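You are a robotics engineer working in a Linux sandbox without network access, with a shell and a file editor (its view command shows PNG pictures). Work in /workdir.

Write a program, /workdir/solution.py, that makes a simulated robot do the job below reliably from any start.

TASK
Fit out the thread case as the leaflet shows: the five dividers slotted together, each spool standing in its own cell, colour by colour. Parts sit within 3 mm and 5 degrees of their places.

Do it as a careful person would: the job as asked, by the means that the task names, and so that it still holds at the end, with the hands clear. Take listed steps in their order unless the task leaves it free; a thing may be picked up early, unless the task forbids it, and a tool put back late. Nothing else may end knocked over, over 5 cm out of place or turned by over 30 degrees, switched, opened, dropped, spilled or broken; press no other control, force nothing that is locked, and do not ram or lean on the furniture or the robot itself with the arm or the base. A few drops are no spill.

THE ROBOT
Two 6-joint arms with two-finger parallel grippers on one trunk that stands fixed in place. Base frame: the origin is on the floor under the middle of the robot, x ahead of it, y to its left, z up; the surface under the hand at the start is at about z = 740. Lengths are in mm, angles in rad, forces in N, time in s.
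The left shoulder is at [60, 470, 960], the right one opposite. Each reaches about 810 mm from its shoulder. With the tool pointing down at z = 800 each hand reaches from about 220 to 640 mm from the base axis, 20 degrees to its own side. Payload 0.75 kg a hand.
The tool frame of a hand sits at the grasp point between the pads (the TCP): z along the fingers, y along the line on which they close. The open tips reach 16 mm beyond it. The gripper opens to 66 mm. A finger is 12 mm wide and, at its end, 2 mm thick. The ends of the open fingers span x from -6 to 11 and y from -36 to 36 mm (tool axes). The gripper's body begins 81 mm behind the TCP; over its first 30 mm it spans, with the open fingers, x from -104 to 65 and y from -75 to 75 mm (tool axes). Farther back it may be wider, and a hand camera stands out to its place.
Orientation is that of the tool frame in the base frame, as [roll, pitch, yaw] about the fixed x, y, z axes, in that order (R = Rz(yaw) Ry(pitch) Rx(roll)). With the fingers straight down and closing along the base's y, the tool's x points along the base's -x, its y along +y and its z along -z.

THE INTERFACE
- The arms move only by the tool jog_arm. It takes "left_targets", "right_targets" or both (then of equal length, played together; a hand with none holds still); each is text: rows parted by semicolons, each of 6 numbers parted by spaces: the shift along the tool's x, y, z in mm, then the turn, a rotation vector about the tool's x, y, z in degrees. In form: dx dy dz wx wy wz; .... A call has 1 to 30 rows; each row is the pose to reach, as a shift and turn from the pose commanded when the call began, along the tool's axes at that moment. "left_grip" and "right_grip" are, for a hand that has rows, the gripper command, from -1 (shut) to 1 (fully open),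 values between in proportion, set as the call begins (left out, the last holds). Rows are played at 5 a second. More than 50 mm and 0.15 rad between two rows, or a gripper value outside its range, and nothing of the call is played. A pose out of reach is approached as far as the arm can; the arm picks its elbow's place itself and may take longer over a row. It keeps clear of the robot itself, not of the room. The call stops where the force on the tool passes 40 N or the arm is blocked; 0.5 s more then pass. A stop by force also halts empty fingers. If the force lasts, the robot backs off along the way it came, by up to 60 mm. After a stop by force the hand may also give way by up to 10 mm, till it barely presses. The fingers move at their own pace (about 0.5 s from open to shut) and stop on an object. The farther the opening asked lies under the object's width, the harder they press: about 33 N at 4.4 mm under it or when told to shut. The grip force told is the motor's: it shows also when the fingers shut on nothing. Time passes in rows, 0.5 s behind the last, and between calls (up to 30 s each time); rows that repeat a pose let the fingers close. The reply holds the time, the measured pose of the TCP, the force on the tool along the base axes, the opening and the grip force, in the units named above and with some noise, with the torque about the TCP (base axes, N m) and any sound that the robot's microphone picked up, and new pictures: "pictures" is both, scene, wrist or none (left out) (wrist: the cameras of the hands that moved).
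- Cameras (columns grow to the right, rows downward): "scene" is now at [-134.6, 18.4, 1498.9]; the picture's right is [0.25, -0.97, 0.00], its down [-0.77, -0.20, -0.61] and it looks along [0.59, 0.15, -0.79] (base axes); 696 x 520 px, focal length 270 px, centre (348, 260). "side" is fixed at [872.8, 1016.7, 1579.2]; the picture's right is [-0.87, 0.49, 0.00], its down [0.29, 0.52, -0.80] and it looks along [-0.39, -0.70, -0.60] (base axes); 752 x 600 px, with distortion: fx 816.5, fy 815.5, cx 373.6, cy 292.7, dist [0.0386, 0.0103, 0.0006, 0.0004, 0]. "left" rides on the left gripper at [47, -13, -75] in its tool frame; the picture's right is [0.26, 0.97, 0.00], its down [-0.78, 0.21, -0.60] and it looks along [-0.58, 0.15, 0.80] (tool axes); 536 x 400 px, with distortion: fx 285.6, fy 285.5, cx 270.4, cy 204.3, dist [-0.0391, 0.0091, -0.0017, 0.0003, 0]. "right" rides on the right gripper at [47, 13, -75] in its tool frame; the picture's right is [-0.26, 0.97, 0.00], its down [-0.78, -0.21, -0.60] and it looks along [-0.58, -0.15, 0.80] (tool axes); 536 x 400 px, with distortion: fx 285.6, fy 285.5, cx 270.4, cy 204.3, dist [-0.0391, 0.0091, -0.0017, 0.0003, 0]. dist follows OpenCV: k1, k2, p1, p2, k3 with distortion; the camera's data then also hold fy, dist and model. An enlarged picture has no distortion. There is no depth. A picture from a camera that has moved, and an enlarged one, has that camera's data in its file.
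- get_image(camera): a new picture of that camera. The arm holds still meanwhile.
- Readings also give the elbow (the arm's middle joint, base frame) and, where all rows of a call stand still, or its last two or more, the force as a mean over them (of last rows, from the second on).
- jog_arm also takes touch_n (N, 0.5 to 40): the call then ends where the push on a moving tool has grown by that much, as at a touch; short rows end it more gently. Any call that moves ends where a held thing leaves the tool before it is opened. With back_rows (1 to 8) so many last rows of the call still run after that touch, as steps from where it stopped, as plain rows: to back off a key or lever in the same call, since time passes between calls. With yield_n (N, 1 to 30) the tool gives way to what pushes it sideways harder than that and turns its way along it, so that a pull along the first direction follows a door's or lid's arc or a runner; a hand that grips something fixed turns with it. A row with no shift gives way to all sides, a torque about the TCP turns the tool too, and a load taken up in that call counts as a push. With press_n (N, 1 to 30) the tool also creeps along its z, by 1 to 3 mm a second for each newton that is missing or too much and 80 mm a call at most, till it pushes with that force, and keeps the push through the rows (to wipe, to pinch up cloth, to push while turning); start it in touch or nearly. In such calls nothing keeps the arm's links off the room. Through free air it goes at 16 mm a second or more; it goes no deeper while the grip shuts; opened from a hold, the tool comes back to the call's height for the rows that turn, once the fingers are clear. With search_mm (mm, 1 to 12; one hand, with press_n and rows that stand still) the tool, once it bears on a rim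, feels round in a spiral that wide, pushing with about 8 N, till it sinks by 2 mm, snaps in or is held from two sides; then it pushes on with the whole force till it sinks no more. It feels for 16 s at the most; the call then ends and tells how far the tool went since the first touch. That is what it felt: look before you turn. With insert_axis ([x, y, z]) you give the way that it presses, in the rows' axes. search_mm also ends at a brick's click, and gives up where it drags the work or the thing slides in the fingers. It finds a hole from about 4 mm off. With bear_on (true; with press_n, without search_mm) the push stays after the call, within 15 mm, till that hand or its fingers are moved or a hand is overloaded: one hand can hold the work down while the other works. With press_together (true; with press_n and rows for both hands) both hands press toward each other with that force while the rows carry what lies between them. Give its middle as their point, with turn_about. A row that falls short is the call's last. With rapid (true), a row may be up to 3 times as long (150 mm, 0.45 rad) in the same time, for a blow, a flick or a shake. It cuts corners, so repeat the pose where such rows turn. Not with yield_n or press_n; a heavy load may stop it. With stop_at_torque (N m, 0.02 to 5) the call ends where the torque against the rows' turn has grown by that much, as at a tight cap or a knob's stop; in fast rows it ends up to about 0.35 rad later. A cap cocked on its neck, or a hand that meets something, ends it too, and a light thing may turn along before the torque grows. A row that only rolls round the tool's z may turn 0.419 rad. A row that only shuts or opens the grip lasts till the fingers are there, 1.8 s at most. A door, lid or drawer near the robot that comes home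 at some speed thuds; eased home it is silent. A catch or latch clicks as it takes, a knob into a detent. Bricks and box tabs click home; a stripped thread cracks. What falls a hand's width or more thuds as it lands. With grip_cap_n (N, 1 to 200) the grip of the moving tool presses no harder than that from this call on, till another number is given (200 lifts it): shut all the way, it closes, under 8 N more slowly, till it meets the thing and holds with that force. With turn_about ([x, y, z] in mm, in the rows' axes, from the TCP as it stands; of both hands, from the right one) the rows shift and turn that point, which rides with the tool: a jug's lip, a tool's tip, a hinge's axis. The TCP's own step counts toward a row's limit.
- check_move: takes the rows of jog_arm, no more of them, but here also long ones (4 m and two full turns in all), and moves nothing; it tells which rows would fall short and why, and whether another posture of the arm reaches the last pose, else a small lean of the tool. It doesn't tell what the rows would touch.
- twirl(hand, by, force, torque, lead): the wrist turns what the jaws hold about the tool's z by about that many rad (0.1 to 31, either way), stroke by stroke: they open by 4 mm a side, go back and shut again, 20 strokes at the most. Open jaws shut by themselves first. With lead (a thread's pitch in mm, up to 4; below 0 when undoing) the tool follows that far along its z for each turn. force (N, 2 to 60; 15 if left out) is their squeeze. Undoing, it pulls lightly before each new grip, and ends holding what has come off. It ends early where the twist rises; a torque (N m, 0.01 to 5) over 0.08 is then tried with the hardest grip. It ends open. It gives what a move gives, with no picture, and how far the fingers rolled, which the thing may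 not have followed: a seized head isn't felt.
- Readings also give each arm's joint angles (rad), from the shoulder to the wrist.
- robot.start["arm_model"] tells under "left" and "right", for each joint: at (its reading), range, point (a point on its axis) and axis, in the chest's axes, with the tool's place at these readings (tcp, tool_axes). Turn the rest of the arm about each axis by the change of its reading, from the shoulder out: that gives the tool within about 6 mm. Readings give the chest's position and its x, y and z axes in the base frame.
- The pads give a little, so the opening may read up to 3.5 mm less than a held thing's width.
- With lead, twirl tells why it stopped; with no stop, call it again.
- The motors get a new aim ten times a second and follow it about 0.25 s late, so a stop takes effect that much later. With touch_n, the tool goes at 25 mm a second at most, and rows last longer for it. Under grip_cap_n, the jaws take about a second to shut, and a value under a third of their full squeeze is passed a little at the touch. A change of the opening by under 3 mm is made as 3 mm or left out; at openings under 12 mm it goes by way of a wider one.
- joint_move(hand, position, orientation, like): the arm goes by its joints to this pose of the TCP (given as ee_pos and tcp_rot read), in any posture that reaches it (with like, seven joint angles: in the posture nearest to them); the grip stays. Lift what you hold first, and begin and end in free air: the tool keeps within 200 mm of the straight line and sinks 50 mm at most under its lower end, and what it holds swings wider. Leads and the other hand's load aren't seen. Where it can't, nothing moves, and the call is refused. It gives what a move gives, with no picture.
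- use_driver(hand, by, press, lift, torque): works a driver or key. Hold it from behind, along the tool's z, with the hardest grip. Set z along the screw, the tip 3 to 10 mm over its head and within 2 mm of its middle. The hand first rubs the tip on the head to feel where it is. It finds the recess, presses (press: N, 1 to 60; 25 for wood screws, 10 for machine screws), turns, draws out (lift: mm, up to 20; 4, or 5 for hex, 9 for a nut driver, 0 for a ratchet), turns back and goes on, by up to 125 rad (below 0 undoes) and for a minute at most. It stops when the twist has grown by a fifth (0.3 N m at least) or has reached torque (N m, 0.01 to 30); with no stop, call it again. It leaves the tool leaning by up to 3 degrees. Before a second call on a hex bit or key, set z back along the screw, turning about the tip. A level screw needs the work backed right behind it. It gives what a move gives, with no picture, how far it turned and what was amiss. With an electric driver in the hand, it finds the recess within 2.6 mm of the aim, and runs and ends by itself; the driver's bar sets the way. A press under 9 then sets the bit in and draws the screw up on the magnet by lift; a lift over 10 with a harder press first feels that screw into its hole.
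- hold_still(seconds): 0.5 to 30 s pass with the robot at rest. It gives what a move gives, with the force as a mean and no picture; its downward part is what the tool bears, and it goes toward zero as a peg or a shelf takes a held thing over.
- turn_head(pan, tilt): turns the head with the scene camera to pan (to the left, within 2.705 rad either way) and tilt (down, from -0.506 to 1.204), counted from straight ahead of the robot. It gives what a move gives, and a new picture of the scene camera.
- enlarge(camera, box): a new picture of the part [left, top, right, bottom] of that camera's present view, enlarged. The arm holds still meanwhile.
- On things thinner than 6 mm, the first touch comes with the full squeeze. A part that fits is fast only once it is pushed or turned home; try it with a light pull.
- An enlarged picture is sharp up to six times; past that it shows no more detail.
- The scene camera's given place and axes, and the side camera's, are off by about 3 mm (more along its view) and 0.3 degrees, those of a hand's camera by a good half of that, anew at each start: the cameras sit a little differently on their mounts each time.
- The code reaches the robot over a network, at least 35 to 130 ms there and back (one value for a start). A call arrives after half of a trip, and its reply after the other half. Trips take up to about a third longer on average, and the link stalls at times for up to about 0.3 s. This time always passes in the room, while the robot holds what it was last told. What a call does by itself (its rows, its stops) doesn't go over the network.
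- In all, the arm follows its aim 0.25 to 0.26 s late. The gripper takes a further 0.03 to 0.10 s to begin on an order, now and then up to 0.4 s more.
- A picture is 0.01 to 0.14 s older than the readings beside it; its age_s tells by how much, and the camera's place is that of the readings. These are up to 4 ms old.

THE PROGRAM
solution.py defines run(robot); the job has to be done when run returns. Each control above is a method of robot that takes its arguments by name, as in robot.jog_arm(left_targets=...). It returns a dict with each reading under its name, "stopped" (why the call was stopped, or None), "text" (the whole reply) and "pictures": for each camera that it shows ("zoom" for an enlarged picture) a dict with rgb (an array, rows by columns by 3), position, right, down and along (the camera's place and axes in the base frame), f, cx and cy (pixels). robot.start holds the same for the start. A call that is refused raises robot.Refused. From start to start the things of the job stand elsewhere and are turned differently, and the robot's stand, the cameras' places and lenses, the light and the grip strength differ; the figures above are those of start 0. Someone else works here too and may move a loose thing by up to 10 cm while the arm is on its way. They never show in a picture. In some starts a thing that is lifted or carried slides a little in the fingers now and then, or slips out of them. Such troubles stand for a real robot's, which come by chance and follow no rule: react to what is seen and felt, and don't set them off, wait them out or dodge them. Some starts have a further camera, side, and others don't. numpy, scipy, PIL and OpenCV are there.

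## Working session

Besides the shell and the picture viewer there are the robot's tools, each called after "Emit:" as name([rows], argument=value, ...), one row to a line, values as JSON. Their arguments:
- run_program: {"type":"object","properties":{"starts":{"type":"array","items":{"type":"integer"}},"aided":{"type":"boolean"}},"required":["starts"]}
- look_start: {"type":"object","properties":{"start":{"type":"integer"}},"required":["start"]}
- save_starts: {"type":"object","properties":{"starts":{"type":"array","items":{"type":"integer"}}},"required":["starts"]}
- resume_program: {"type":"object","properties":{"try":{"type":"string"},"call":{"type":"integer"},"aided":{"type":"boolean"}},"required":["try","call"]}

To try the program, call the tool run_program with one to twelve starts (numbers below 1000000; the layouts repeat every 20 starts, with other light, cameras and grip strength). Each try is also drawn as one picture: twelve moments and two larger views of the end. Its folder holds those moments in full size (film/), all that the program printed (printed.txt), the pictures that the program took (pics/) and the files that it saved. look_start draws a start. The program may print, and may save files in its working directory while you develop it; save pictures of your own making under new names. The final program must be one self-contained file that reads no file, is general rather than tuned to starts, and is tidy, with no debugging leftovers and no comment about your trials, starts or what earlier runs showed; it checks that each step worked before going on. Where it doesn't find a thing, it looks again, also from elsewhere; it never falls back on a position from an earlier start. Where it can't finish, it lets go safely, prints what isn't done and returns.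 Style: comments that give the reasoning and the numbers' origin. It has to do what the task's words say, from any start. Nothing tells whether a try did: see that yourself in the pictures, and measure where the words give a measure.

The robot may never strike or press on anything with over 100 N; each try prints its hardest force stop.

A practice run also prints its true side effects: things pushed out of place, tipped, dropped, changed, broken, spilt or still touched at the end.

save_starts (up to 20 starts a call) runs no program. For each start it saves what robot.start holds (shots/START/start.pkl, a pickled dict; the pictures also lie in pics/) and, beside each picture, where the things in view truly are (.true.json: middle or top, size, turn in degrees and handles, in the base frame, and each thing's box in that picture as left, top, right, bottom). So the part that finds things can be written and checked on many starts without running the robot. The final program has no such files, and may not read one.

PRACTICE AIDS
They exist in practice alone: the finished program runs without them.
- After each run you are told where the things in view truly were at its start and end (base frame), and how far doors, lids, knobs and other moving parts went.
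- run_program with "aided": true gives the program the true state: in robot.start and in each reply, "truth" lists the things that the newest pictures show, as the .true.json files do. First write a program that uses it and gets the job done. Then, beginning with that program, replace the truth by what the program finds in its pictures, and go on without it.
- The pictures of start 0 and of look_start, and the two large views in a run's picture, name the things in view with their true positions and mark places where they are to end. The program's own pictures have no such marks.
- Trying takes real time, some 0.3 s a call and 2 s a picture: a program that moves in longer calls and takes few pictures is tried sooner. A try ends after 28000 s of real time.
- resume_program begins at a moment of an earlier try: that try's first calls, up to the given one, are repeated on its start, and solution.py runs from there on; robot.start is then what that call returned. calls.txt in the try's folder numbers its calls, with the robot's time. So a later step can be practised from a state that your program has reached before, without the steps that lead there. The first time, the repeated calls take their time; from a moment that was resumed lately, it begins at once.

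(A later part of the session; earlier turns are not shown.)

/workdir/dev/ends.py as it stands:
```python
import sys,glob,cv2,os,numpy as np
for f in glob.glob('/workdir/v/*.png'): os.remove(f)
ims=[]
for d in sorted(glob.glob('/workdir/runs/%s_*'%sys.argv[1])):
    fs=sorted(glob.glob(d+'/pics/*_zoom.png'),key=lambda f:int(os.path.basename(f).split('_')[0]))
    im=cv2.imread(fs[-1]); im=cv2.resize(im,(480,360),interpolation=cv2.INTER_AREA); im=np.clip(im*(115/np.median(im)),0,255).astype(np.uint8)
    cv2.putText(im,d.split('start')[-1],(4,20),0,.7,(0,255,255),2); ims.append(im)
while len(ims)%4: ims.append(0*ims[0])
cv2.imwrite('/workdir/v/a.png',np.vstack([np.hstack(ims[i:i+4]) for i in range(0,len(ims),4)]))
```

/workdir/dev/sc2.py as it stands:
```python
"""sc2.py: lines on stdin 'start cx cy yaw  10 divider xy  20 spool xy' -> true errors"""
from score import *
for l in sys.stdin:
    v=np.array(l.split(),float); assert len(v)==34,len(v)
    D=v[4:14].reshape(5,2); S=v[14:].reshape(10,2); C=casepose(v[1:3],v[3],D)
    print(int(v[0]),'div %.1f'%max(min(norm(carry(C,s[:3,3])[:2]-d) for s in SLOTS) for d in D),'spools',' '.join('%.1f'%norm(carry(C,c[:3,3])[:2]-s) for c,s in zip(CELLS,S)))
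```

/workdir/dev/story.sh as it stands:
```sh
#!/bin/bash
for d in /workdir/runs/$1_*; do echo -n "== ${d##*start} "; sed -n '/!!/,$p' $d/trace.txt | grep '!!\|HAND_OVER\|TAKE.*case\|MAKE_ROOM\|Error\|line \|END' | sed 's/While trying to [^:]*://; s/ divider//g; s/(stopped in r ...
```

Emit:
run_program(starts=[710,711,712,713,714,715,716,717,718,719])

```text
start 710: the program ran to its end; ended at 1073 s after 794 calls; force stops 0; side effects: none; picture: runs/033_start710/film.png
truly, at the start (base frame, mm): thread case middle [377.0, -7.0, 761.0], turned -174.0 degrees; long divider middle [306.0, 387.0, 763.0], turned -1.0 degrees; long divider middle [304.0, 243.0, 763.0], turned -1.0 degrees; short divider middle [305.0, 351.0, 763.0], turned -1.0 degrees; short divider middle [305.0, 315.0, 763.0], turned -1.0 degrees; short divider middle [304.0, 279.0, 763.0], turned -1.0 degrees; cotton spool middle [383.0, -256.0, 778.0], turned -88.0 degrees; cotton spool middle [249.0, -329.0, 778.0], turned -88.0 degrees; cotton spool middle [455.0, -152.0, 778.0], turned -108.0 degrees; cotton spool middle [315.0, -259.0, 778.0], turned -88.0 degrees; cotton spool middle [542.0, -314.0, 757.0], turned 103.0 degrees; cotton spool middle [216.0, -110.0, 757.0], turned -168.0 degrees; cotton spool middle [317.0, -327.0, 778.0], turned -88.0 degrees; cotton spool middle [451.0, -254.0, 778.0], turned -88.0 degrees; cotton spool middle [313.0, -191.0, 778.0], turned -88.0 degrees; cotton spool middle [381.0, -188.0, 778.0], turned -88.0 degrees
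truly, at the end (base frame, mm): thread case middle [375.0, 1.0, 761.0], turned -176.0 degrees; long divider middle [374.0, 18.0, 767.0], turned -176.0 degrees; long divider middle [377.0, -34.0, 767.0], turned 4.0 degrees; short divider middle [323.0, -11.0, 767.0], turned -86.0 degrees; short divider middle [375.0, -8.0, 767.0], turned -86.0 degrees; short divider middle [427.0, -5.0, 767.0], turned -86.0 degrees; cotton spool middle [457.0, -54.0, 782.0], turned 5.0 degrees; cotton spool middle [404.0, -59.0, 782.0], turned 86.0 degrees; cotton spool middle [354.0, -60.0, 782.0], turned 6.0 degrees; cotton spool middle [300.0, -65.0, 782.0], turned 25.0 degrees; cotton spool middle [453.0, -3.0, 782.0], turned -104.0 degrees; cotton spool middle [400.0, -7.0, 782.0], turned -117.0 degrees; cotton spool middle [350.0, -9.0, 782.0], turned 136.0 degrees; cotton spool middle [297.0, -13.0, 782.0], turned 105.0 degrees; cotton spool middle [450.0, 48.0, 782.0], turned 26.0 degrees; cotton spool middle [398.0, 45.0, 782.0], turned 25.0 degrees
While trying to stand the blue spool in its cell: the blue spool cannot be taken as it lies
While trying to stand the blue spool in its cell: the blue spool cannot be taken as it lies

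start 711: the program ran to its end; ended at 952 s after 708 calls; force stops 0; side effects: none; picture: runs/033_start711/film.png
truly, at the start (base frame, mm): thread case middle [393.0, 34.0, 761.0], turned -167.0 degrees; long divider middle [451.0, 431.0, 763.0], turned -18.0 degrees; long divider middle [405.0, 294.0, 763.0], turned -18.0 degrees; short divider middle [439.0, 397.0, 763.0], turned -18.0 degrees; short divider middle [428.0, 362.0, 763.0], turned -18.0 degrees; short divider middle [417.0, 328.0, 763.0], turned -18.0 degrees; cotton spool middle [461.0, -255.0, 778.0], turned 133.0 degrees; cotton spool middle [315.0, -354.0, 778.0], turned -156.0 degrees; cotton spool middle [496.0, -187.0, 778.0], turned -84.0 degrees; cotton spool middle [368.0, -268.0, 778.0], turned -84.0 degrees; cotton spool middle [676.0, -256.0, 770.0], turned -53.0 degrees; cotton spool middle [298.0, -181.0, 778.0], turned -68.0 degrees; cotton spool middle [375.0, -336.0, 778.0], turned -84.0 degrees; cotton spool middle [539.0, -251.0, 778.0], turned 172.0 degrees; cotton spool middle [361.0, -200.0, 778.0], turned -84.0 degrees; cotton spool middle [429.0, -193.0, 778.0], turned -84.0 degrees
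truly, at the end (base frame, mm): thread case middle [390.0, 38.0, 761.0], turned -167.0 degrees; long divider middle [386.0, 55.0, 767.0], turned 13.0 degrees; long divider middle [398.0, 4.0, 767.0], turned 13.0 degrees; short divider middle [342.0, 17.0, 767.0], turned -77.0 degrees; short divider middle [392.0, 29.0, 767.0], turned -77.0 degrees; short divider middle [443.0, 41.0, 767.0], turned -77.0 degrees; cotton spool middle [479.0, -4.0, 782.0], turned 128.0 degrees; cotton spool middle [429.0, -15.0, 782.0], turned -44.0 degrees; cotton spool middle [378.0, -27.0, 782.0], turned 49.0 degrees; cotton spool middle [328.0, -38.0, 782.0], turned 127.0 degrees; cotton spool middle [468.0, 48.0, 782.0], turned -9.0 degrees; cotton spool middle [417.0, 35.0, 782.0], turned 32.0 degrees; cotton spool middle [367.0, 24.0, 782.0], turned 38.0 degrees; cotton spool middle [316.0, 12.0, 782.0], turned -62.0 degrees; cotton spool middle [456.0, 98.0, 782.0], turned -132.0 degrees; cotton spool middle [405.0, 86.0, 782.0], turned 39.0 degrees
While trying to stand the red spool in its cell: the red spool is not where it was expected

start 712: the program ran to its end; ended at 1167 s after 821 calls; force stops 0; side effects: none; picture: runs/033_start712/film.png
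truly, at the start (base frame, mm): thread case middle [432.0, 97.0, 761.0], turned 80.0 degrees; long divider middle [417.0, 478.0, 763.0], turned 6.0 degrees; long divider middle [434.0, 335.0, 763.0], turned 6.0 degrees; short divider middle [421.0, 442.0, 763.0], turned 6.0 degrees; short divider middle [425.0, 406.0, 763.0], turned 6.0 degrees; short divider middle [429.0, 370.0, 763.0], turned 6.0 degrees; cotton spool middle [484.0, -193.0, 778.0], turned -86.0 degrees; cotton spool middle [338.0, -265.0, 778.0], turned 50.0 degrees; cotton spool middle [583.0, -113.0, 778.0], turned -31.0 degrees; cotton spool middle [416.0, -198.0, 778.0], turned -86.0 degrees; cotton spool middle [663.0, -232.0, 770.0], turned -180.0 degrees; cotton spool middle [324.0, -136.0, 778.0], turned 112.0 degrees; cotton spool middle [424.0, -287.0, 778.0], turned 171.0 degrees; cotton spool middle [552.0, -189.0, 778.0], turned -86.0 degrees; cotton spool middle [412.0, -130.0, 778.0], turned -86.0 degrees; cotton spool middle [480.0, -125.0, 778.0], turned -86.0 degrees
truly, at the end (base frame, mm): thread case middle [427.0, 100.0, 761.0], turned 79.0 degrees; long divider middle [393.0, 107.0, 767.0], turned -101.0 degrees; long divider middle [444.0, 97.0, 767.0], turned -101.0 degrees; short divider middle [428.0, 153.0, 767.0], turned -11.0 degrees; short divider middle [418.0, 102.0, 767.0], turned -11.0 degrees; short divider middle [408.0, 51.0, 767.0], turned -11.0 degrees; cotton spool middle [353.0, 35.0, 782.0], turned -18.0 degrees; cotton spool middle [362.0, 86.0, 782.0], turned 150.0 degrees; cotton spool middle [371.0, 137.0, 782.0], turned 19.0 degrees; cotton spool middle [382.0, 189.0, 782.0], turned 94.0 degrees; cotton spool middle [404.0, 25.0, 782.0],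 turned -170.0 degrees; cotton spool middle [413.0, 77.0, 782.0], turned 32.0 degrees; cotton spool middle [423.0, 127.0, 782.0], turned -9.0 degrees; cotton spool middle [433.0, 178.0, 782.0], turned 139.0 degrees; cotton spool middle [455.0, 16.0, 782.0], turned 3.0 degrees; cotton spool middle [465.0, 67.0, 782.0], turned 13.0 degrees
While trying to slot in short divider 3: the left arm was stopped (stopped in row 5 (left hand): the held thing left the tool; the commanded pose is now the measured one)

start 713: the program ran to its end; ended at 1216 s after 849 calls; force stops 0; side effects: none; picture: runs/033_start713/film.png
truly, at the start (base frame, mm): thread case middle [343.0, -86.0, 761.0], turned -8.0 degrees; long divider middle [426.0, 314.0, 763.0], turned -35.0 degrees; long divider middle [345.0, 196.0, 763.0], turned -35.0 degrees; short divider middle [406.0, 285.0, 763.0], turned -35.0 degrees; short divider middle [386.0, 255.0, 763.0], turned -35.0 degrees; short divider middle [365.0, 225.0, 763.0], turned -35.0 degrees; cotton spool middle [384.0, -350.0, 778.0], turned -90.0 degrees; cotton spool middle [220.0, -507.0, 757.0], turned 5.0 degrees; cotton spool middle [540.0, -309.0, 757.0], turned 79.0 degrees; cotton spool middle [316.0, -350.0, 778.0], turned -90.0 degrees; cotton spool middle [544.0, -384.0, 770.0], turned -89.0 degrees; cotton spool middle [248.0, -282.0, 778.0], turned -90.0 degrees; cotton spool middle [316.0, -418.0, 778.0], turned -90.0 degrees; cotton spool middle [448.0, -386.0, 778.0], turned -2.0 degrees; cotton spool middle [316.0, -282.0, 778.0], turned -90.0 degrees; cotton spool middle [384.0, -282.0, 778.0], turned -90.0 degrees
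truly, at the end (base frame, mm): thread case middle [375.0, -71.0, 761.0], turned -9.0 degrees; long divider middle [380.0, -36.0, 767.0], turned -9.0 degrees; long divider middle [372.0, -88.0, 767.0], turned -9.0 degrees; short divider middle [325.0, -54.0, 767.0], turned -99.0 degrees; short divider middle [376.0, -62.0, 767.0], turned -99.0 degrees; short divider middle [428.0, -69.0, 767.0], turned -98.0 degrees; cotton spool middle [307.0, 1.0, 782.0], turned 11.0 degrees; cotton spool middle [358.0, -6.0, 782.0], turned -86.0 degrees; cotton spool middle [410.0, -14.0, 782.0], turned 9.0 degrees; cotton spool middle [462.0, -23.0, 782.0], turned 21.0 degrees; cotton spool middle [299.0, -51.0, 782.0], turned 152.0 degrees; cotton spool middle [349.0, -59.0, 782.0], turned -108.0 degrees; cotton spool middle [402.0, -66.0, 782.0], turned -58.0 degrees; cotton spool middle [454.0, -73.0, 782.0], turned -160.0 degrees; cotton spool middle [292.0, -101.0, 782.0], turned 91.0 degrees; cotton spool middle [343.0, -110.0, 782.0], turned 101.0 degrees

start 714: the program ran to its end; ended at 1014 s after 769 calls; force stops 0; side effects: none; picture: runs/033_start714/film.png
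truly, at the start (base frame, mm): thread case middle [513.0, -46.0, 761.0], turned -179.0 degrees; long divider middle [512.0, 324.0, 763.0], turned -18.0 degrees; long divider middle [468.0, 187.0, 763.0], turned -18.0 degrees; short divider middle [501.0, 290.0, 763.0], turned -18.0 degrees; short divider middle [490.0, 255.0, 763.0], turned -18.0 degrees; short divider middle [479.0, 221.0, 763.0], turned -18.0 degrees; cotton spool middle [484.0, -350.0, 778.0], turned -90.0 degrees; cotton spool middle [323.0, -421.0, 778.0], turned -136.0 degrees; cotton spool middle [543.0, -247.0, 778.0], turned 129.0 degrees; cotton spool middle [416.0, -350.0, 778.0], turned -90.0 degrees; cotton spool middle [740.0, -302.0, 770.0], turned 7.0 degrees; cotton spool middle [348.0, -282.0, 778.0], turned -90.0 degrees; cotton spool middle [416.0, -418.0, 778.0], turned -90.0 degrees; cotton spool middle [552.0, -350.0, 778.0], turned -90.0 degrees; cotton spool middle [416.0, -282.0, 778.0], turned -90.0 degrees; cotton spool middle [484.0, -282.0, 778.0], turned -90.0 degrees
truly, at the end (base frame, mm): thread case middle [477.0, -36.0, 761.0], turned -170.0 degrees; long divider middle [473.0, -19.0, 767.0], turned 10.0 degrees; long divider middle [483.0, -70.0, 767.0], turned 10.0 degrees; short divider middle [427.0, -54.0, 767.0], turned -80.0 degrees; short divider middle [478.0, -44.0, 767.0], turned -80.0 degrees; short divider middle [529.0, -35.0, 767.0], turned -80.0 degrees; cotton spool middle [565.0, -81.0, 782.0], turned 41.0 degrees; cotton spool middle [512.0, -91.0, 782.0], turned -15.0 degrees; cotton spool middle [461.0, -99.0, 782.0], turned 30.0 degrees; cotton spool middle [412.0, -109.0, 782.0], turned 80.0 degrees; cotton spool middle [555.0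, -32.0, 782.0], turned 78.0 degrees; cotton spool middle [503.0, -40.0, 782.0], turned 30.0 degrees; cotton spool middle [451.0, -50.0, 782.0], turned 80.0 degrees; cotton spool middle [401.0, -59.0, 782.0], turned 170.0 degrees; cotton spool middle [546.0, 19.0, 782.0], turned -69.0 degrees; cotton spool middle [495.0, 12.0, 782.0], turned 50.0 degrees

start 715: the program ran to its end; ended at 988 s after 771 calls; force stops 0; side effects: none; picture: runs/033_start715/film.png
truly, at the start (base frame, mm): thread case middle [392.0, -45.0, 761.0], turned -174.0 degrees; long divider middle [424.0, 351.0, 763.0], turned 4.0 degrees; long divider middle [435.0, 207.0, 763.0], turned 4.0 degrees; short divider middle [427.0, 315.0, 763.0], turned 4.0 degrees; short divider middle [429.0, 279.0, 763.0], turned 4.0 degrees; short divider middle [432.0, 243.0, 763.0], turned 4.0 degrees; cotton spool middle [434.0, -306.0, 778.0], turned -91.0 degrees; cotton spool middle [213.0, -367.0, 757.0], turned 81.0 degrees; cotton spool middle [535.0, -216.0, 778.0], turned -24.0 degrees; cotton spool middle [366.0, -305.0, 778.0], turned -91.0 degrees; cotton spool middle [501.0, -375.0, 778.0], turned -91.0 degrees; cotton spool middle [273.0, -203.0, 778.0], turned -129.0 degrees; cotton spool middle [365.0, -373.0, 778.0], turned -91.0 degrees; cotton spool middle [510.0, -283.0, 778.0], turned -92.0 degrees; cotton spool middle [367.0, -237.0, 778.0], turned -91.0 degrees; cotton spool middle [435.0, -238.0, 778.0], turned -91.0 degrees
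truly, at the end (base frame, mm): thread case middle [386.0, -31.0, 761.0], turned -175.0 degrees; long divider middle [385.0, -15.0, 767.0], turned 5.0 degrees; long divider middle [389.0, -66.0, 767.0], turned 5.0 degrees; short divider middle [335.0, -45.0, 767.0], turned -85.0 degrees; short divider middle [387.0, -40.0, 767.0], turned -85.0 degrees; short divider middle [439.0, -35.0, 767.0], turned -85.0 degrees; cotton spool middle [469.0, -84.0, 782.0], turned 25.0 degrees; cotton spool middle [418.0, -89.0, 782.0], turned -27.0 degrees; cotton spool middle [366.0, -95.0, 782.0], turned 2.0 degrees; cotton spool middle [314.0, -100.0, 782.0], turned -65.0 degrees; cotton spool middle [465.0, -33.0, 782.0], turned 75.0 degrees; cotton spool middle [411.0, -38.0, 782.0], turned -43.0 degrees; cotton spool middle [361.0, -43.0, 782.0], turned -106.0 degrees; cotton spool middle [308.0, -48.0, 782.0], turned -57.0 degrees; cotton spool middle [460.0, 19.0, 782.0], turned 25.0 degrees; cotton spool middle [408.0, 14.0, 782.0], turned 25.0 degrees

start 716: the program ran to its end; ended at 915 s after 694 calls; force stops 0; side effects: none; picture: runs/033_start716/film.png
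truly, at the start (base frame, mm): thread case middle [370.0, -17.0, 761.0], turned 31.0 degrees; long divider middle [357.0, 341.0, 763.0], turned -18.0 degrees; long divider middle [312.0, 204.0, 763.0], turned -18.0 degrees; short divider middle [345.0, 307.0, 763.0], turned -18.0 degrees; short divider middle [334.0, 273.0, 763.0], turned -18.0 degrees; short divider middle [323.0, 239.0, 763.0], turned -18.0 degrees; cotton spool middle [380.0, -303.0, 778.0], turned -93.0 degrees; cotton spool middle [241.0, -365.0, 778.0], turned -93.0 degrees; cotton spool middle [451.0, -238.0, 778.0], turned -93.0 degrees; cotton spool middle [312.0, -300.0, 778.0], turned -93.0 degrees; cotton spool middle [605.0, -352.0, 770.0], turned 4.0 degrees; cotton spool middle [215.0, -226.0, 778.0], turned -12.0 degrees; cotton spool middle [309.0, -368.0, 778.0], turned -93.0 degrees; cotton spool middle [447.0, -306.0, 778.0], turned -93.0 degrees; cotton spool middle [315.0, -232.0, 778.0], turned -93.0 degrees; cotton spool middle [383.0, -235.0, 778.0], turned -93.0 degrees
truly, at the end (base frame, mm): thread case middle [370.0, -19.0, 761.0], turned 31.0 degrees; long divider middle [352.0, 11.0, 767.0], turned -149.0 degrees; long divider middle [379.0, -34.0, 767.0], turned -149.0 degrees; short divider middle [366.0, -11.0, 767.0], turned -59.0 degrees; short divider middle [322.0, -38.0, 767.0], turned -59.0 degrees; short divider middle [410.0, 16.0, 767.0], turned -59.0 degrees; cotton spool middle [272.0, -7.0, 782.0], turned -51.0 degrees; cotton spool middle [317.0, 22.0, 782.0], turned -142.0 degrees; cotton spool middle [362.0, 48.0, 782.0], turned 39.0 degrees; cotton spool middle [404.0, 73.0, 782.0], turned -151.0 degrees; cotton spool middle [299.0, -52.0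, 782.0], turned -164.0 degrees; cotton spool middle [345.0, -24.0, 782.0], turned -11.0 degrees; cotton spool middle [389.0, 2.0, 782.0], turned 59.0 degrees; cotton spool middle [432.0, 29.0, 782.0], turned 58.0 degrees; cotton spool middle [325.0, -96.0, 782.0], turned -82.0 degrees; cotton spool middle [371.0, -70.0, 782.0], turned -41.0 degrees

start 717: the program ran to its end; ended at 861 s after 672 calls; force stops 0; side effects: none; picture: runs/033_start717/film.png
truly, at the start (base frame, mm): thread case middle [372.0, 7.0, 761.0], turned 23.0 degrees; long divider middle [391.0, 350.0, 763.0], turned -13.0 degrees; long divider middle [359.0, 209.0, 763.0], turned -13.0 degrees; short divider middle [383.0, 315.0, 763.0], turned -13.0 degrees; short divider middle [375.0, 280.0, 763.0], turned -13.0 degrees; short divider middle [367.0, 245.0, 763.0], turned -13.0 degrees; cotton spool middle [382.0, -306.0, 778.0], turned -90.0 degrees; cotton spool middle [235.0, -401.0, 778.0], turned 104.0 degrees; cotton spool middle [472.0, -210.0, 778.0], turned 74.0 degrees; cotton spool middle [314.0, -306.0, 778.0], turned -90.0 degrees; cotton spool middle [450.0, -374.0, 778.0], turned -90.0 degrees; cotton spool middle [224.0, -204.0, 778.0], turned -36.0 degrees; cotton spool middle [314.0, -374.0, 778.0], turned -90.0 degrees; cotton spool middle [460.0, -297.0, 778.0], turned 17.0 degrees; cotton spool middle [313.0, -238.0, 778.0], turned -90.0 degrees; cotton spool middle [381.0, -238.0, 778.0], turned -90.0 degrees
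truly, at the end (base frame, mm): thread case middle [407.0, 6.0, 761.0], turned 14.0 degrees; long divider middle [399.0, 40.0, 767.0], turned -166.0 degrees; long divider middle [411.0, -10.0, 767.0], turned 14.0 degrees; short divider middle [354.0, 3.0, 767.0], turned -76.0 degrees; short divider middle [405.0, 15.0, 767.0], turned -76.0 degrees; short divider middle [455.0, 27.0, 767.0], turned -76.0 degrees; cotton spool middle [317.0, 47.0, 782.0], turned 33.0 degrees; cotton spool middle [367.0, 59.0, 782.0], turned 28.0 degrees; cotton spool middle [417.0, 71.0, 782.0], turned -173.0 degrees; cotton spool middle [470.0, 84.0, 782.0], turned 34.0 degrees; cotton spool middle [328.0, -4.0, 782.0], turned -86.0 degrees; cotton spool middle [379.0, 8.0, 782.0], turned -142.0 degrees; cotton spool middle [429.0, 21.0, 782.0], turned 44.0 degrees; cotton spool middle [480.0, 34.0, 782.0], turned 151.0 degrees; cotton spool middle [340.0, -54.0, 782.0], turned -86.0 degrees; cotton spool middle [392.0, -41.0, 782.0], turned -56.0 degrees

start 718: the program ran to its end; ended at 1220 s after 871 calls; force stops 0; side effects: none; picture: runs/033_start718/film.png
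truly, at the start (base frame, mm): thread case middle [445.0, 21.0, 761.0], turned -93.0 degrees; long divider middle [463.0, 361.0, 763.0], turned -12.0 degrees; long divider middle [432.0, 220.0, 763.0], turned -12.0 degrees; short divider middle [455.0, 326.0, 763.0], turned -12.0 degrees; short divider middle [447.0, 291.0, 763.0], turned -12.0 degrees; short divider middle [440.0, 255.0, 763.0], turned -12.0 degrees; cotton spool middle [434.0, -250.0, 778.0], turned -90.0 degrees; cotton spool middle [298.0, -318.0, 778.0], turned -90.0 degrees; cotton spool middle [590.0, -165.0, 757.0], turned -95.0 degrees; cotton spool middle [366.0, -250.0, 778.0], turned -90.0 degrees; cotton spool middle [697.0, -245.0, 770.0], turned 126.0 degrees; cotton spool middle [289.0, -152.0, 778.0], turned 24.0 degrees; cotton spool middle [393.0, -309.0, 778.0], turned -141.0 degrees; cotton spool middle [502.0, -250.0, 778.0], turned -90.0 degrees; cotton spool middle [366.0, -182.0, 778.0], turned -90.0 degrees; cotton spool middle [434.0, -182.0, 778.0], turned -90.0 degrees
truly, at the end (base frame, mm): thread case middle [414.0, 49.0, 761.0], turned -94.0 degrees; long divider middle [397.0, 50.0, 767.0], turned -94.0 degrees; long divider middle [449.0, 46.0, 767.0], turned -94.0 degrees; short divider middle [427.0, 100.0, 767.0], turned -4.0 degrees; short divider middle [423.0, 48.0, 767.0], turned -4.0 degrees; short divider middle [420.0, -4.0, 767.0], turned -4.0 degrees; cotton spool middle [481.0, 122.0, 782.0], turned 115.0 degrees; cotton spool middle [477.0, 70.0, 782.0], turned -74.0 degrees; cotton spool middle [474.0, 19.0, 782.0], turned -145.0 degrees; cotton spool middle [470.0, -33.0, 782.0], turned 7.0 degrees; cotton spool middle [429.0, 127.0, 782.0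], turned 135.0 degrees; cotton spool middle [426.0, 74.0, 782.0], turned 120.0 degrees; cotton spool middle [421.0, 23.0, 782.0], turned 59.0 degrees; cotton spool middle [418.0, -30.0, 782.0], turned 17.0 degrees; cotton spool middle [377.0, 130.0, 782.0], turned 17.0 degrees; cotton spool middle [373.0, 78.0, 782.0], turned 17.0 degrees
While trying to stand the orange spool in its cell: the right arm was stopped (stopped in row 8 (right hand): the held thing left the tool; the commanded pose is now the measured one)
While trying to stand the purple spool in its cell: the right arm was stopped (stopped in row 5 (right hand): the held thing left the tool; the commanded pose is now the measured one)

start 719: the program ran to its end; ended at 911 s after 637 calls; force stops 0; side effects: none; picture: runs/033_start719/film.png
truly, at the start (base frame, mm): thread case middle [363.0, 41.0, 761.0], turned 138.0 degrees; long divider middle [408.0, 433.0, 763.0], turned -7.0 degrees; long divider middle [390.0, 290.0, 763.0], turned -7.0 degrees; short divider middle [404.0, 397.0, 763.0], turned -7.0 degrees; short divider middle [399.0, 362.0, 763.0], turned -7.0 degrees; short divider middle [395.0, 326.0, 763.0], turned -7.0 degrees; cotton spool middle [384.0, -250.0, 778.0], turned -90.0 degrees; cotton spool middle [248.0, -318.0, 778.0], turned -90.0 degrees; cotton spool middle [455.0, -158.0, 778.0], turned 77.0 degrees; cotton spool middle [316.0, -250.0, 778.0], turned -90.0 degrees; cotton spool middle [567.0, -302.0, 770.0], turned 121.0 degrees; cotton spool middle [227.0, -176.0, 778.0], turned -169.0 degrees; cotton spool middle [316.0, -318.0, 778.0], turned -90.0 degrees; cotton spool middle [452.0, -250.0, 778.0], turned -90.0 degrees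; cotton spool middle [316.0, -182.0, 778.0], turned -90.0 degrees; cotton spool middle [384.0, -182.0, 778.0], turned -90.0 degrees
truly, at the end (base frame, mm): thread case middle [358.0, 44.0, 761.0], turned 138.0 degrees; long divider middle [369.0, 57.0, 767.0], turned -42.0 degrees; long divider middle [335.0, 18.0, 767.0], turned -42.0 degrees; short divider middle [313.0, 72.0, 767.0], turned 48.0 degrees; short divider middle [352.0, 37.0, 767.0], turned 48.0 degrees; short divider middle [390.0, 3.0, 767.0], turned -132.0 degrees; cotton spool middle [375.0, -54.0, 782.0], turned 58.0 degrees; cotton spool middle [335.0, -19.0, 782.0], turned 118.0 degrees; cotton spool middle [297.0, 16.0, 782.0], turned 136.0 degrees; cotton spool middle [259.0, 50.0, 782.0], turned -32.0 degrees; cotton spool middle [410.0, -15.0, 782.0], turned -121.0 degrees; cotton spool middle [370.0, 19.0, 782.0], turned -80.0 degrees; cotton spool middle [332.0, 55.0, 782.0], turned 69.0 degrees; cotton spool middle [293.0, 90.0, 782.0], turned 58.0 degrees; cotton spool middle [445.0, 23.0, 782.0], turned -152.0 degrees; cotton spool middle [407.0, 59.0, 782.0], turned -2.0 degrees
```

```bash
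cd /workdir
cd dev; cat > e033.txt <<'E'
710 375 1 -176 374 18 377 -34 323 -11 375 -8 427 -5 457 -54 404 -59 354 -60 300 -65 453 -3 400 -7 350 -9 297 -13 450 48 398 45
711 390 38 -167 386 55 398 4 342 17 392 29 443 41 479 -4 429 -15 378 -27 328 -38 468 48 417 35 367 24 316 12 456 98 405 86
712 427 100 79 393 107 444 97 428 153 418 102 408 51 353 35 362 86 371 137 382 189 404 25 413 77 423 127 433 178 455 16 465 67
713 375 -71 -9 380 -36 372 -88 325 -54 376 -62 428 -69 307 1 358 -6 410 -14 462 -23 299 -51 349 -59 402 -66 454 -73 292 -101 343 -110
714 477 -36 -170 473 -19 483 -70 427 -54 478 -44 529 -35 565 -81 512 -91 461 -99 412 -109 555 -32 503 -40 451 -50 401 -59 546 19 495 12
715 386 -31 -175 385 -15 389 -66 335 -45 387 -40 439 -35 469 -84 418 -89 366 -95 314 -100 465 -33 411 -38 361 -43 308 -48 460 19 408 14
716 370 -19 31 352 11 379 -34 366 -11 322 -38 410 16 272 -7 317 22 362 48 404 73 299 -52 345 -24 389 2 432 29 325 -96 371 -70
717 407 6 14 399 40 411 -10 354 3 405 15 455 27 317 47 367 59 417 71 470 84 328 -4 379 8 429 21 480 34 340 -54 392 -41
718 414 49 -94 397 50 449 46 427 100 423 48 420 -4 481 122 477 70 474 19 470 -33 429 127 426 74 421 23 418 -30 377 130 373 78
719 358 44 138 369 57 335 18 313 72 352 37 390 3 375 -54 335 -19 297 16 259 50 410 -15 370 19 332 55 293 90 445 23 407 59
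E
python3 sc2.py < e033.txt; cd ..; python3 dev/ends.py 033; echo; cat runs/{029,030,032,033}_*/printed.txt | sed 's/^While trying to [^:]*: //; s/row [0-9]*/row/; s/\(red\|orange\|yellow\|green\|teal\|blue\|purple\|pink\|brown\|white\|grey\|black\) spool/spool/g; s/\(left\|right\) \(arm\|hand\)/\2/g' | cut -c1-90 | sort | uniq -c; grep -l "left the tool" runs/{029,030,032,033}_*/printed.txt | wc -l; grep -l "Not done" runs/{029,030,032,033}_*/printed.txt; cmp solution.py runs/033_start719/solution.py && echo "final = tested"; grep -n -i "open(\|truth\|pickle\|imwrite\|imread\|sys\.\|os\.\|TODO\|debug\|trial\|start [0-9]" solution.py; grep -n "print(" solution.py
```

```text
710 div 0.5 spools 1.1 1.0 2.0 0.8 0.2 1.4 0.9 0.5 0.9 0.6
711 div 0.6 spools 1.0 0.6 0.8 1.2 1.0 0.5 0.7 0.6 0.5 0.7
712 div 0.3 spools 0.9 0.4 1.2 0.6 0.9 0.6 0.5 0.5 1.0 1.0
713 div 0.8 spools 0.3 0.7 0.5 1.1 0.9 1.9 0.2 0.9 0.9 0.7
714 div 0.6 spools 1.1 1.1 1.6 1.4 1.4 0.8 1.8 0.7 1.6 0.9
715 div 0.9 spools 1.0 0.8 0.8 1.1 0.4 1.8 0.5 1.5 0.3 0.2
716 div 0.8 spools 0.1 2.3 1.6 1.6 0.4 1.7 1.1 0.4 0.8 1.1
717 div 0.5 spools 0.3 0.4 1.0 1.7 1.1 0.9 1.1 0.8 1.4 0.8
718 div 0.6 spools 0.6 0.5 0.9 0.5 1.2 1.1 0.9 0.4 0.5 0.3
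719 div 0.7 spools 0.6 1.5 0.8 0.7 0.3 1.6 0.6 1.0 1.1 1.1

      1 Not done: stand the spool in its cell; stand the spool in its cell; stand the spool in its
     12 the arm was stopped (stopped in row (hand): the held thing left the tool; the commanded po
      1 the case is not where it was expected
      1 the fingers closed to 0.0 mm on the spool
      1 the long divider cannot be taken as it lies
      1 the long divider does not go into its grooves
      1 the long divider is not right down
      2 the spool cannot be taken as it lies
      9 the spool is not to be found
      9 the spool is not where it was expected
9
runs/030_start614/printed.txt
final = tested
2136:                print("Not done:", "; ".join(step[0] for step in self.steps()))
2146:                print(f"While trying to {name}: {trouble}")
```

View /workdir/v/a.png

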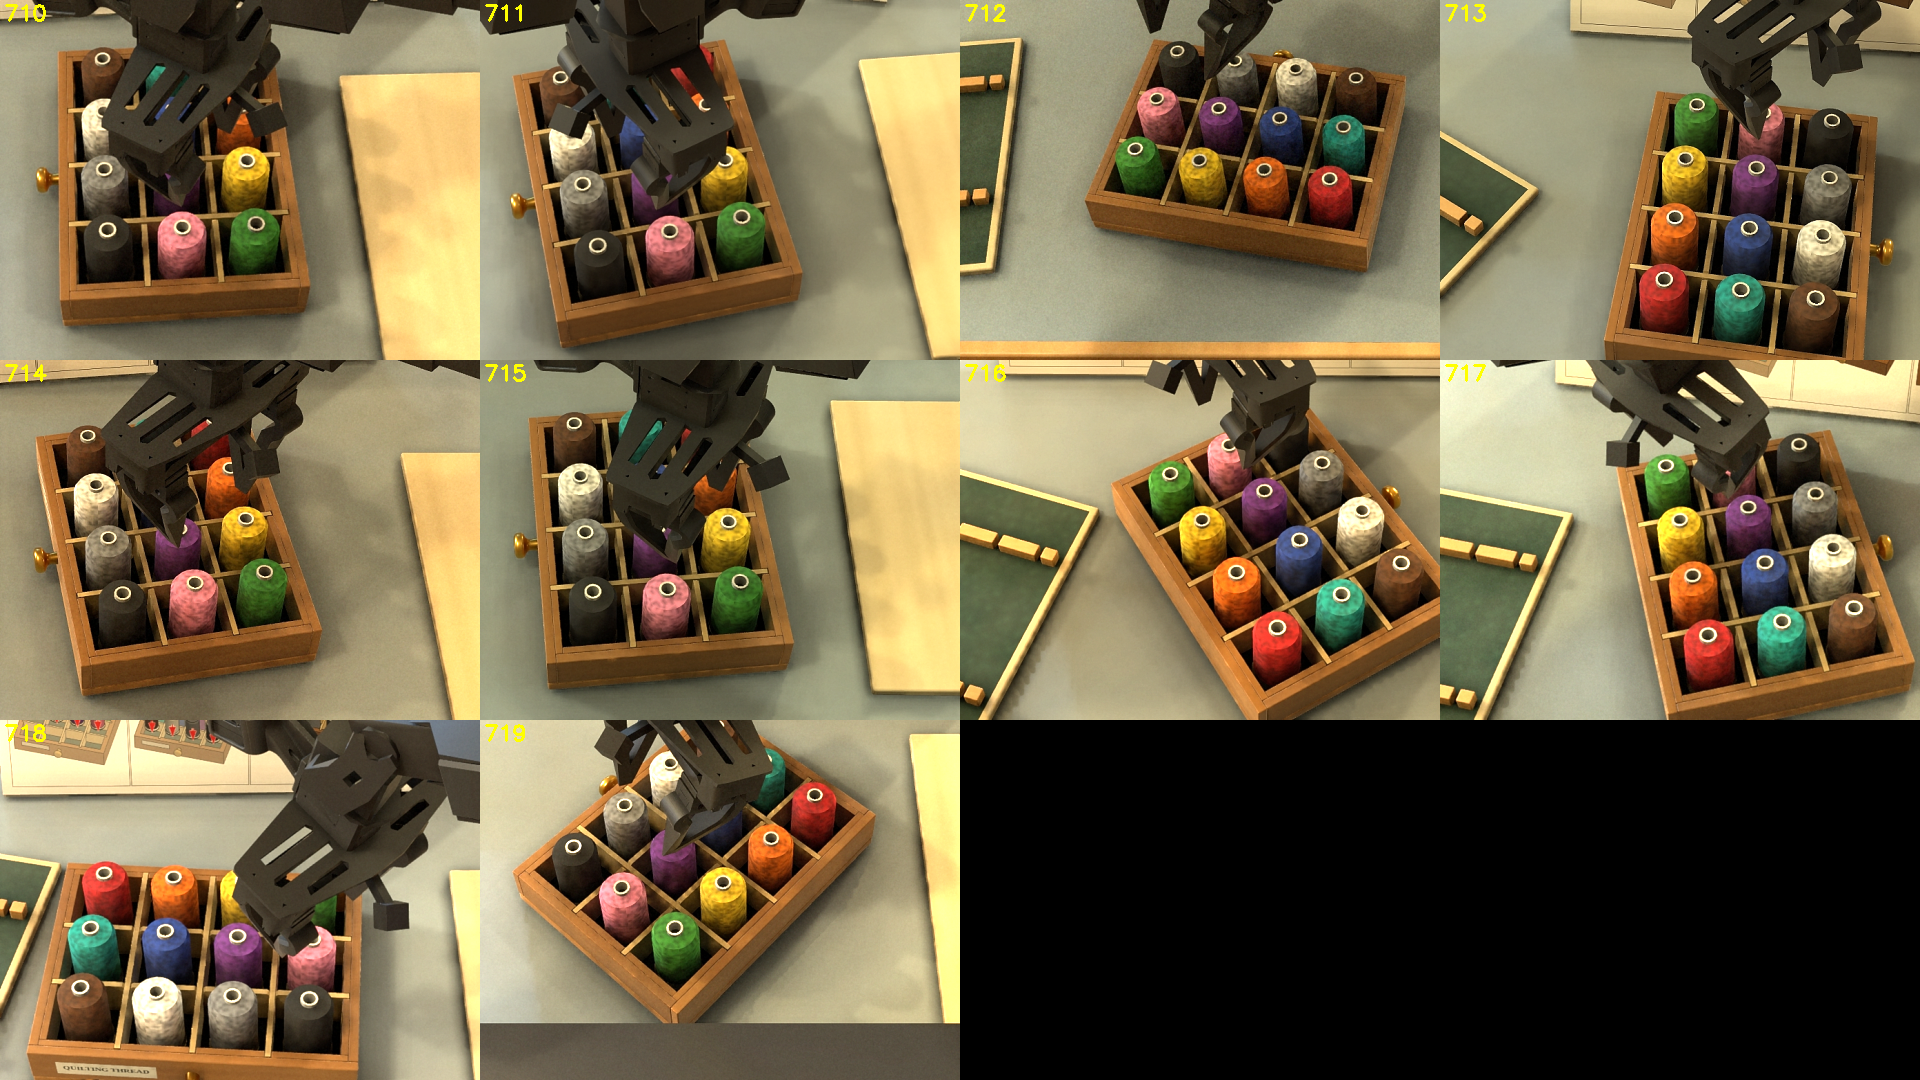

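```bash
cd /workdir; rm -f v/*.png; python3 - <<'E'
import glob,cv2,numpy as np,os
ims=[]
for d in ('029_start603','032_start708','033_start716'):
    fs=glob.glob(f'/workdir/runs/{d}/pics/*_left.png')+glob.glob(f'/workdir/runs/{d}/pics/*_right.png')
    f=max(fs,key=lambda f:int(os.path.basename(f).split('_')[0]))
    im=cv2.imread(f); im=np.clip(im*(100/np.median(im)),0,255).astype(np.uint8)
    cv2.putText(im,d[-3:],(4,20),0,.7,(0,255,255),2); ims.append(im)
cv2.imwrite('/workdir/v/a.png',np.hstack(ims))
E
```

```text
(no output)
```

View /workdir/v/a.png

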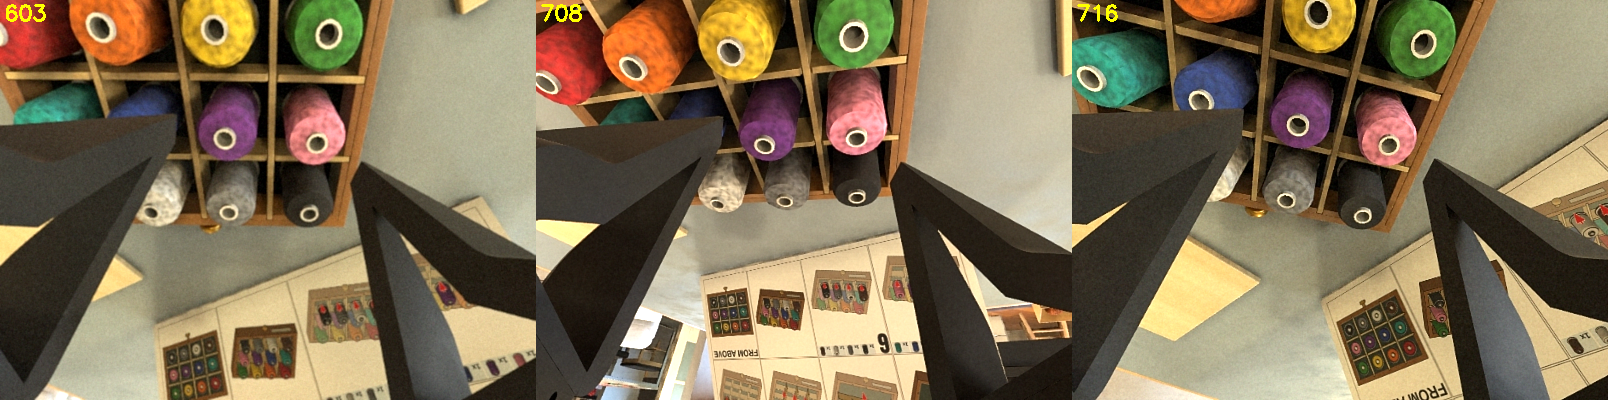

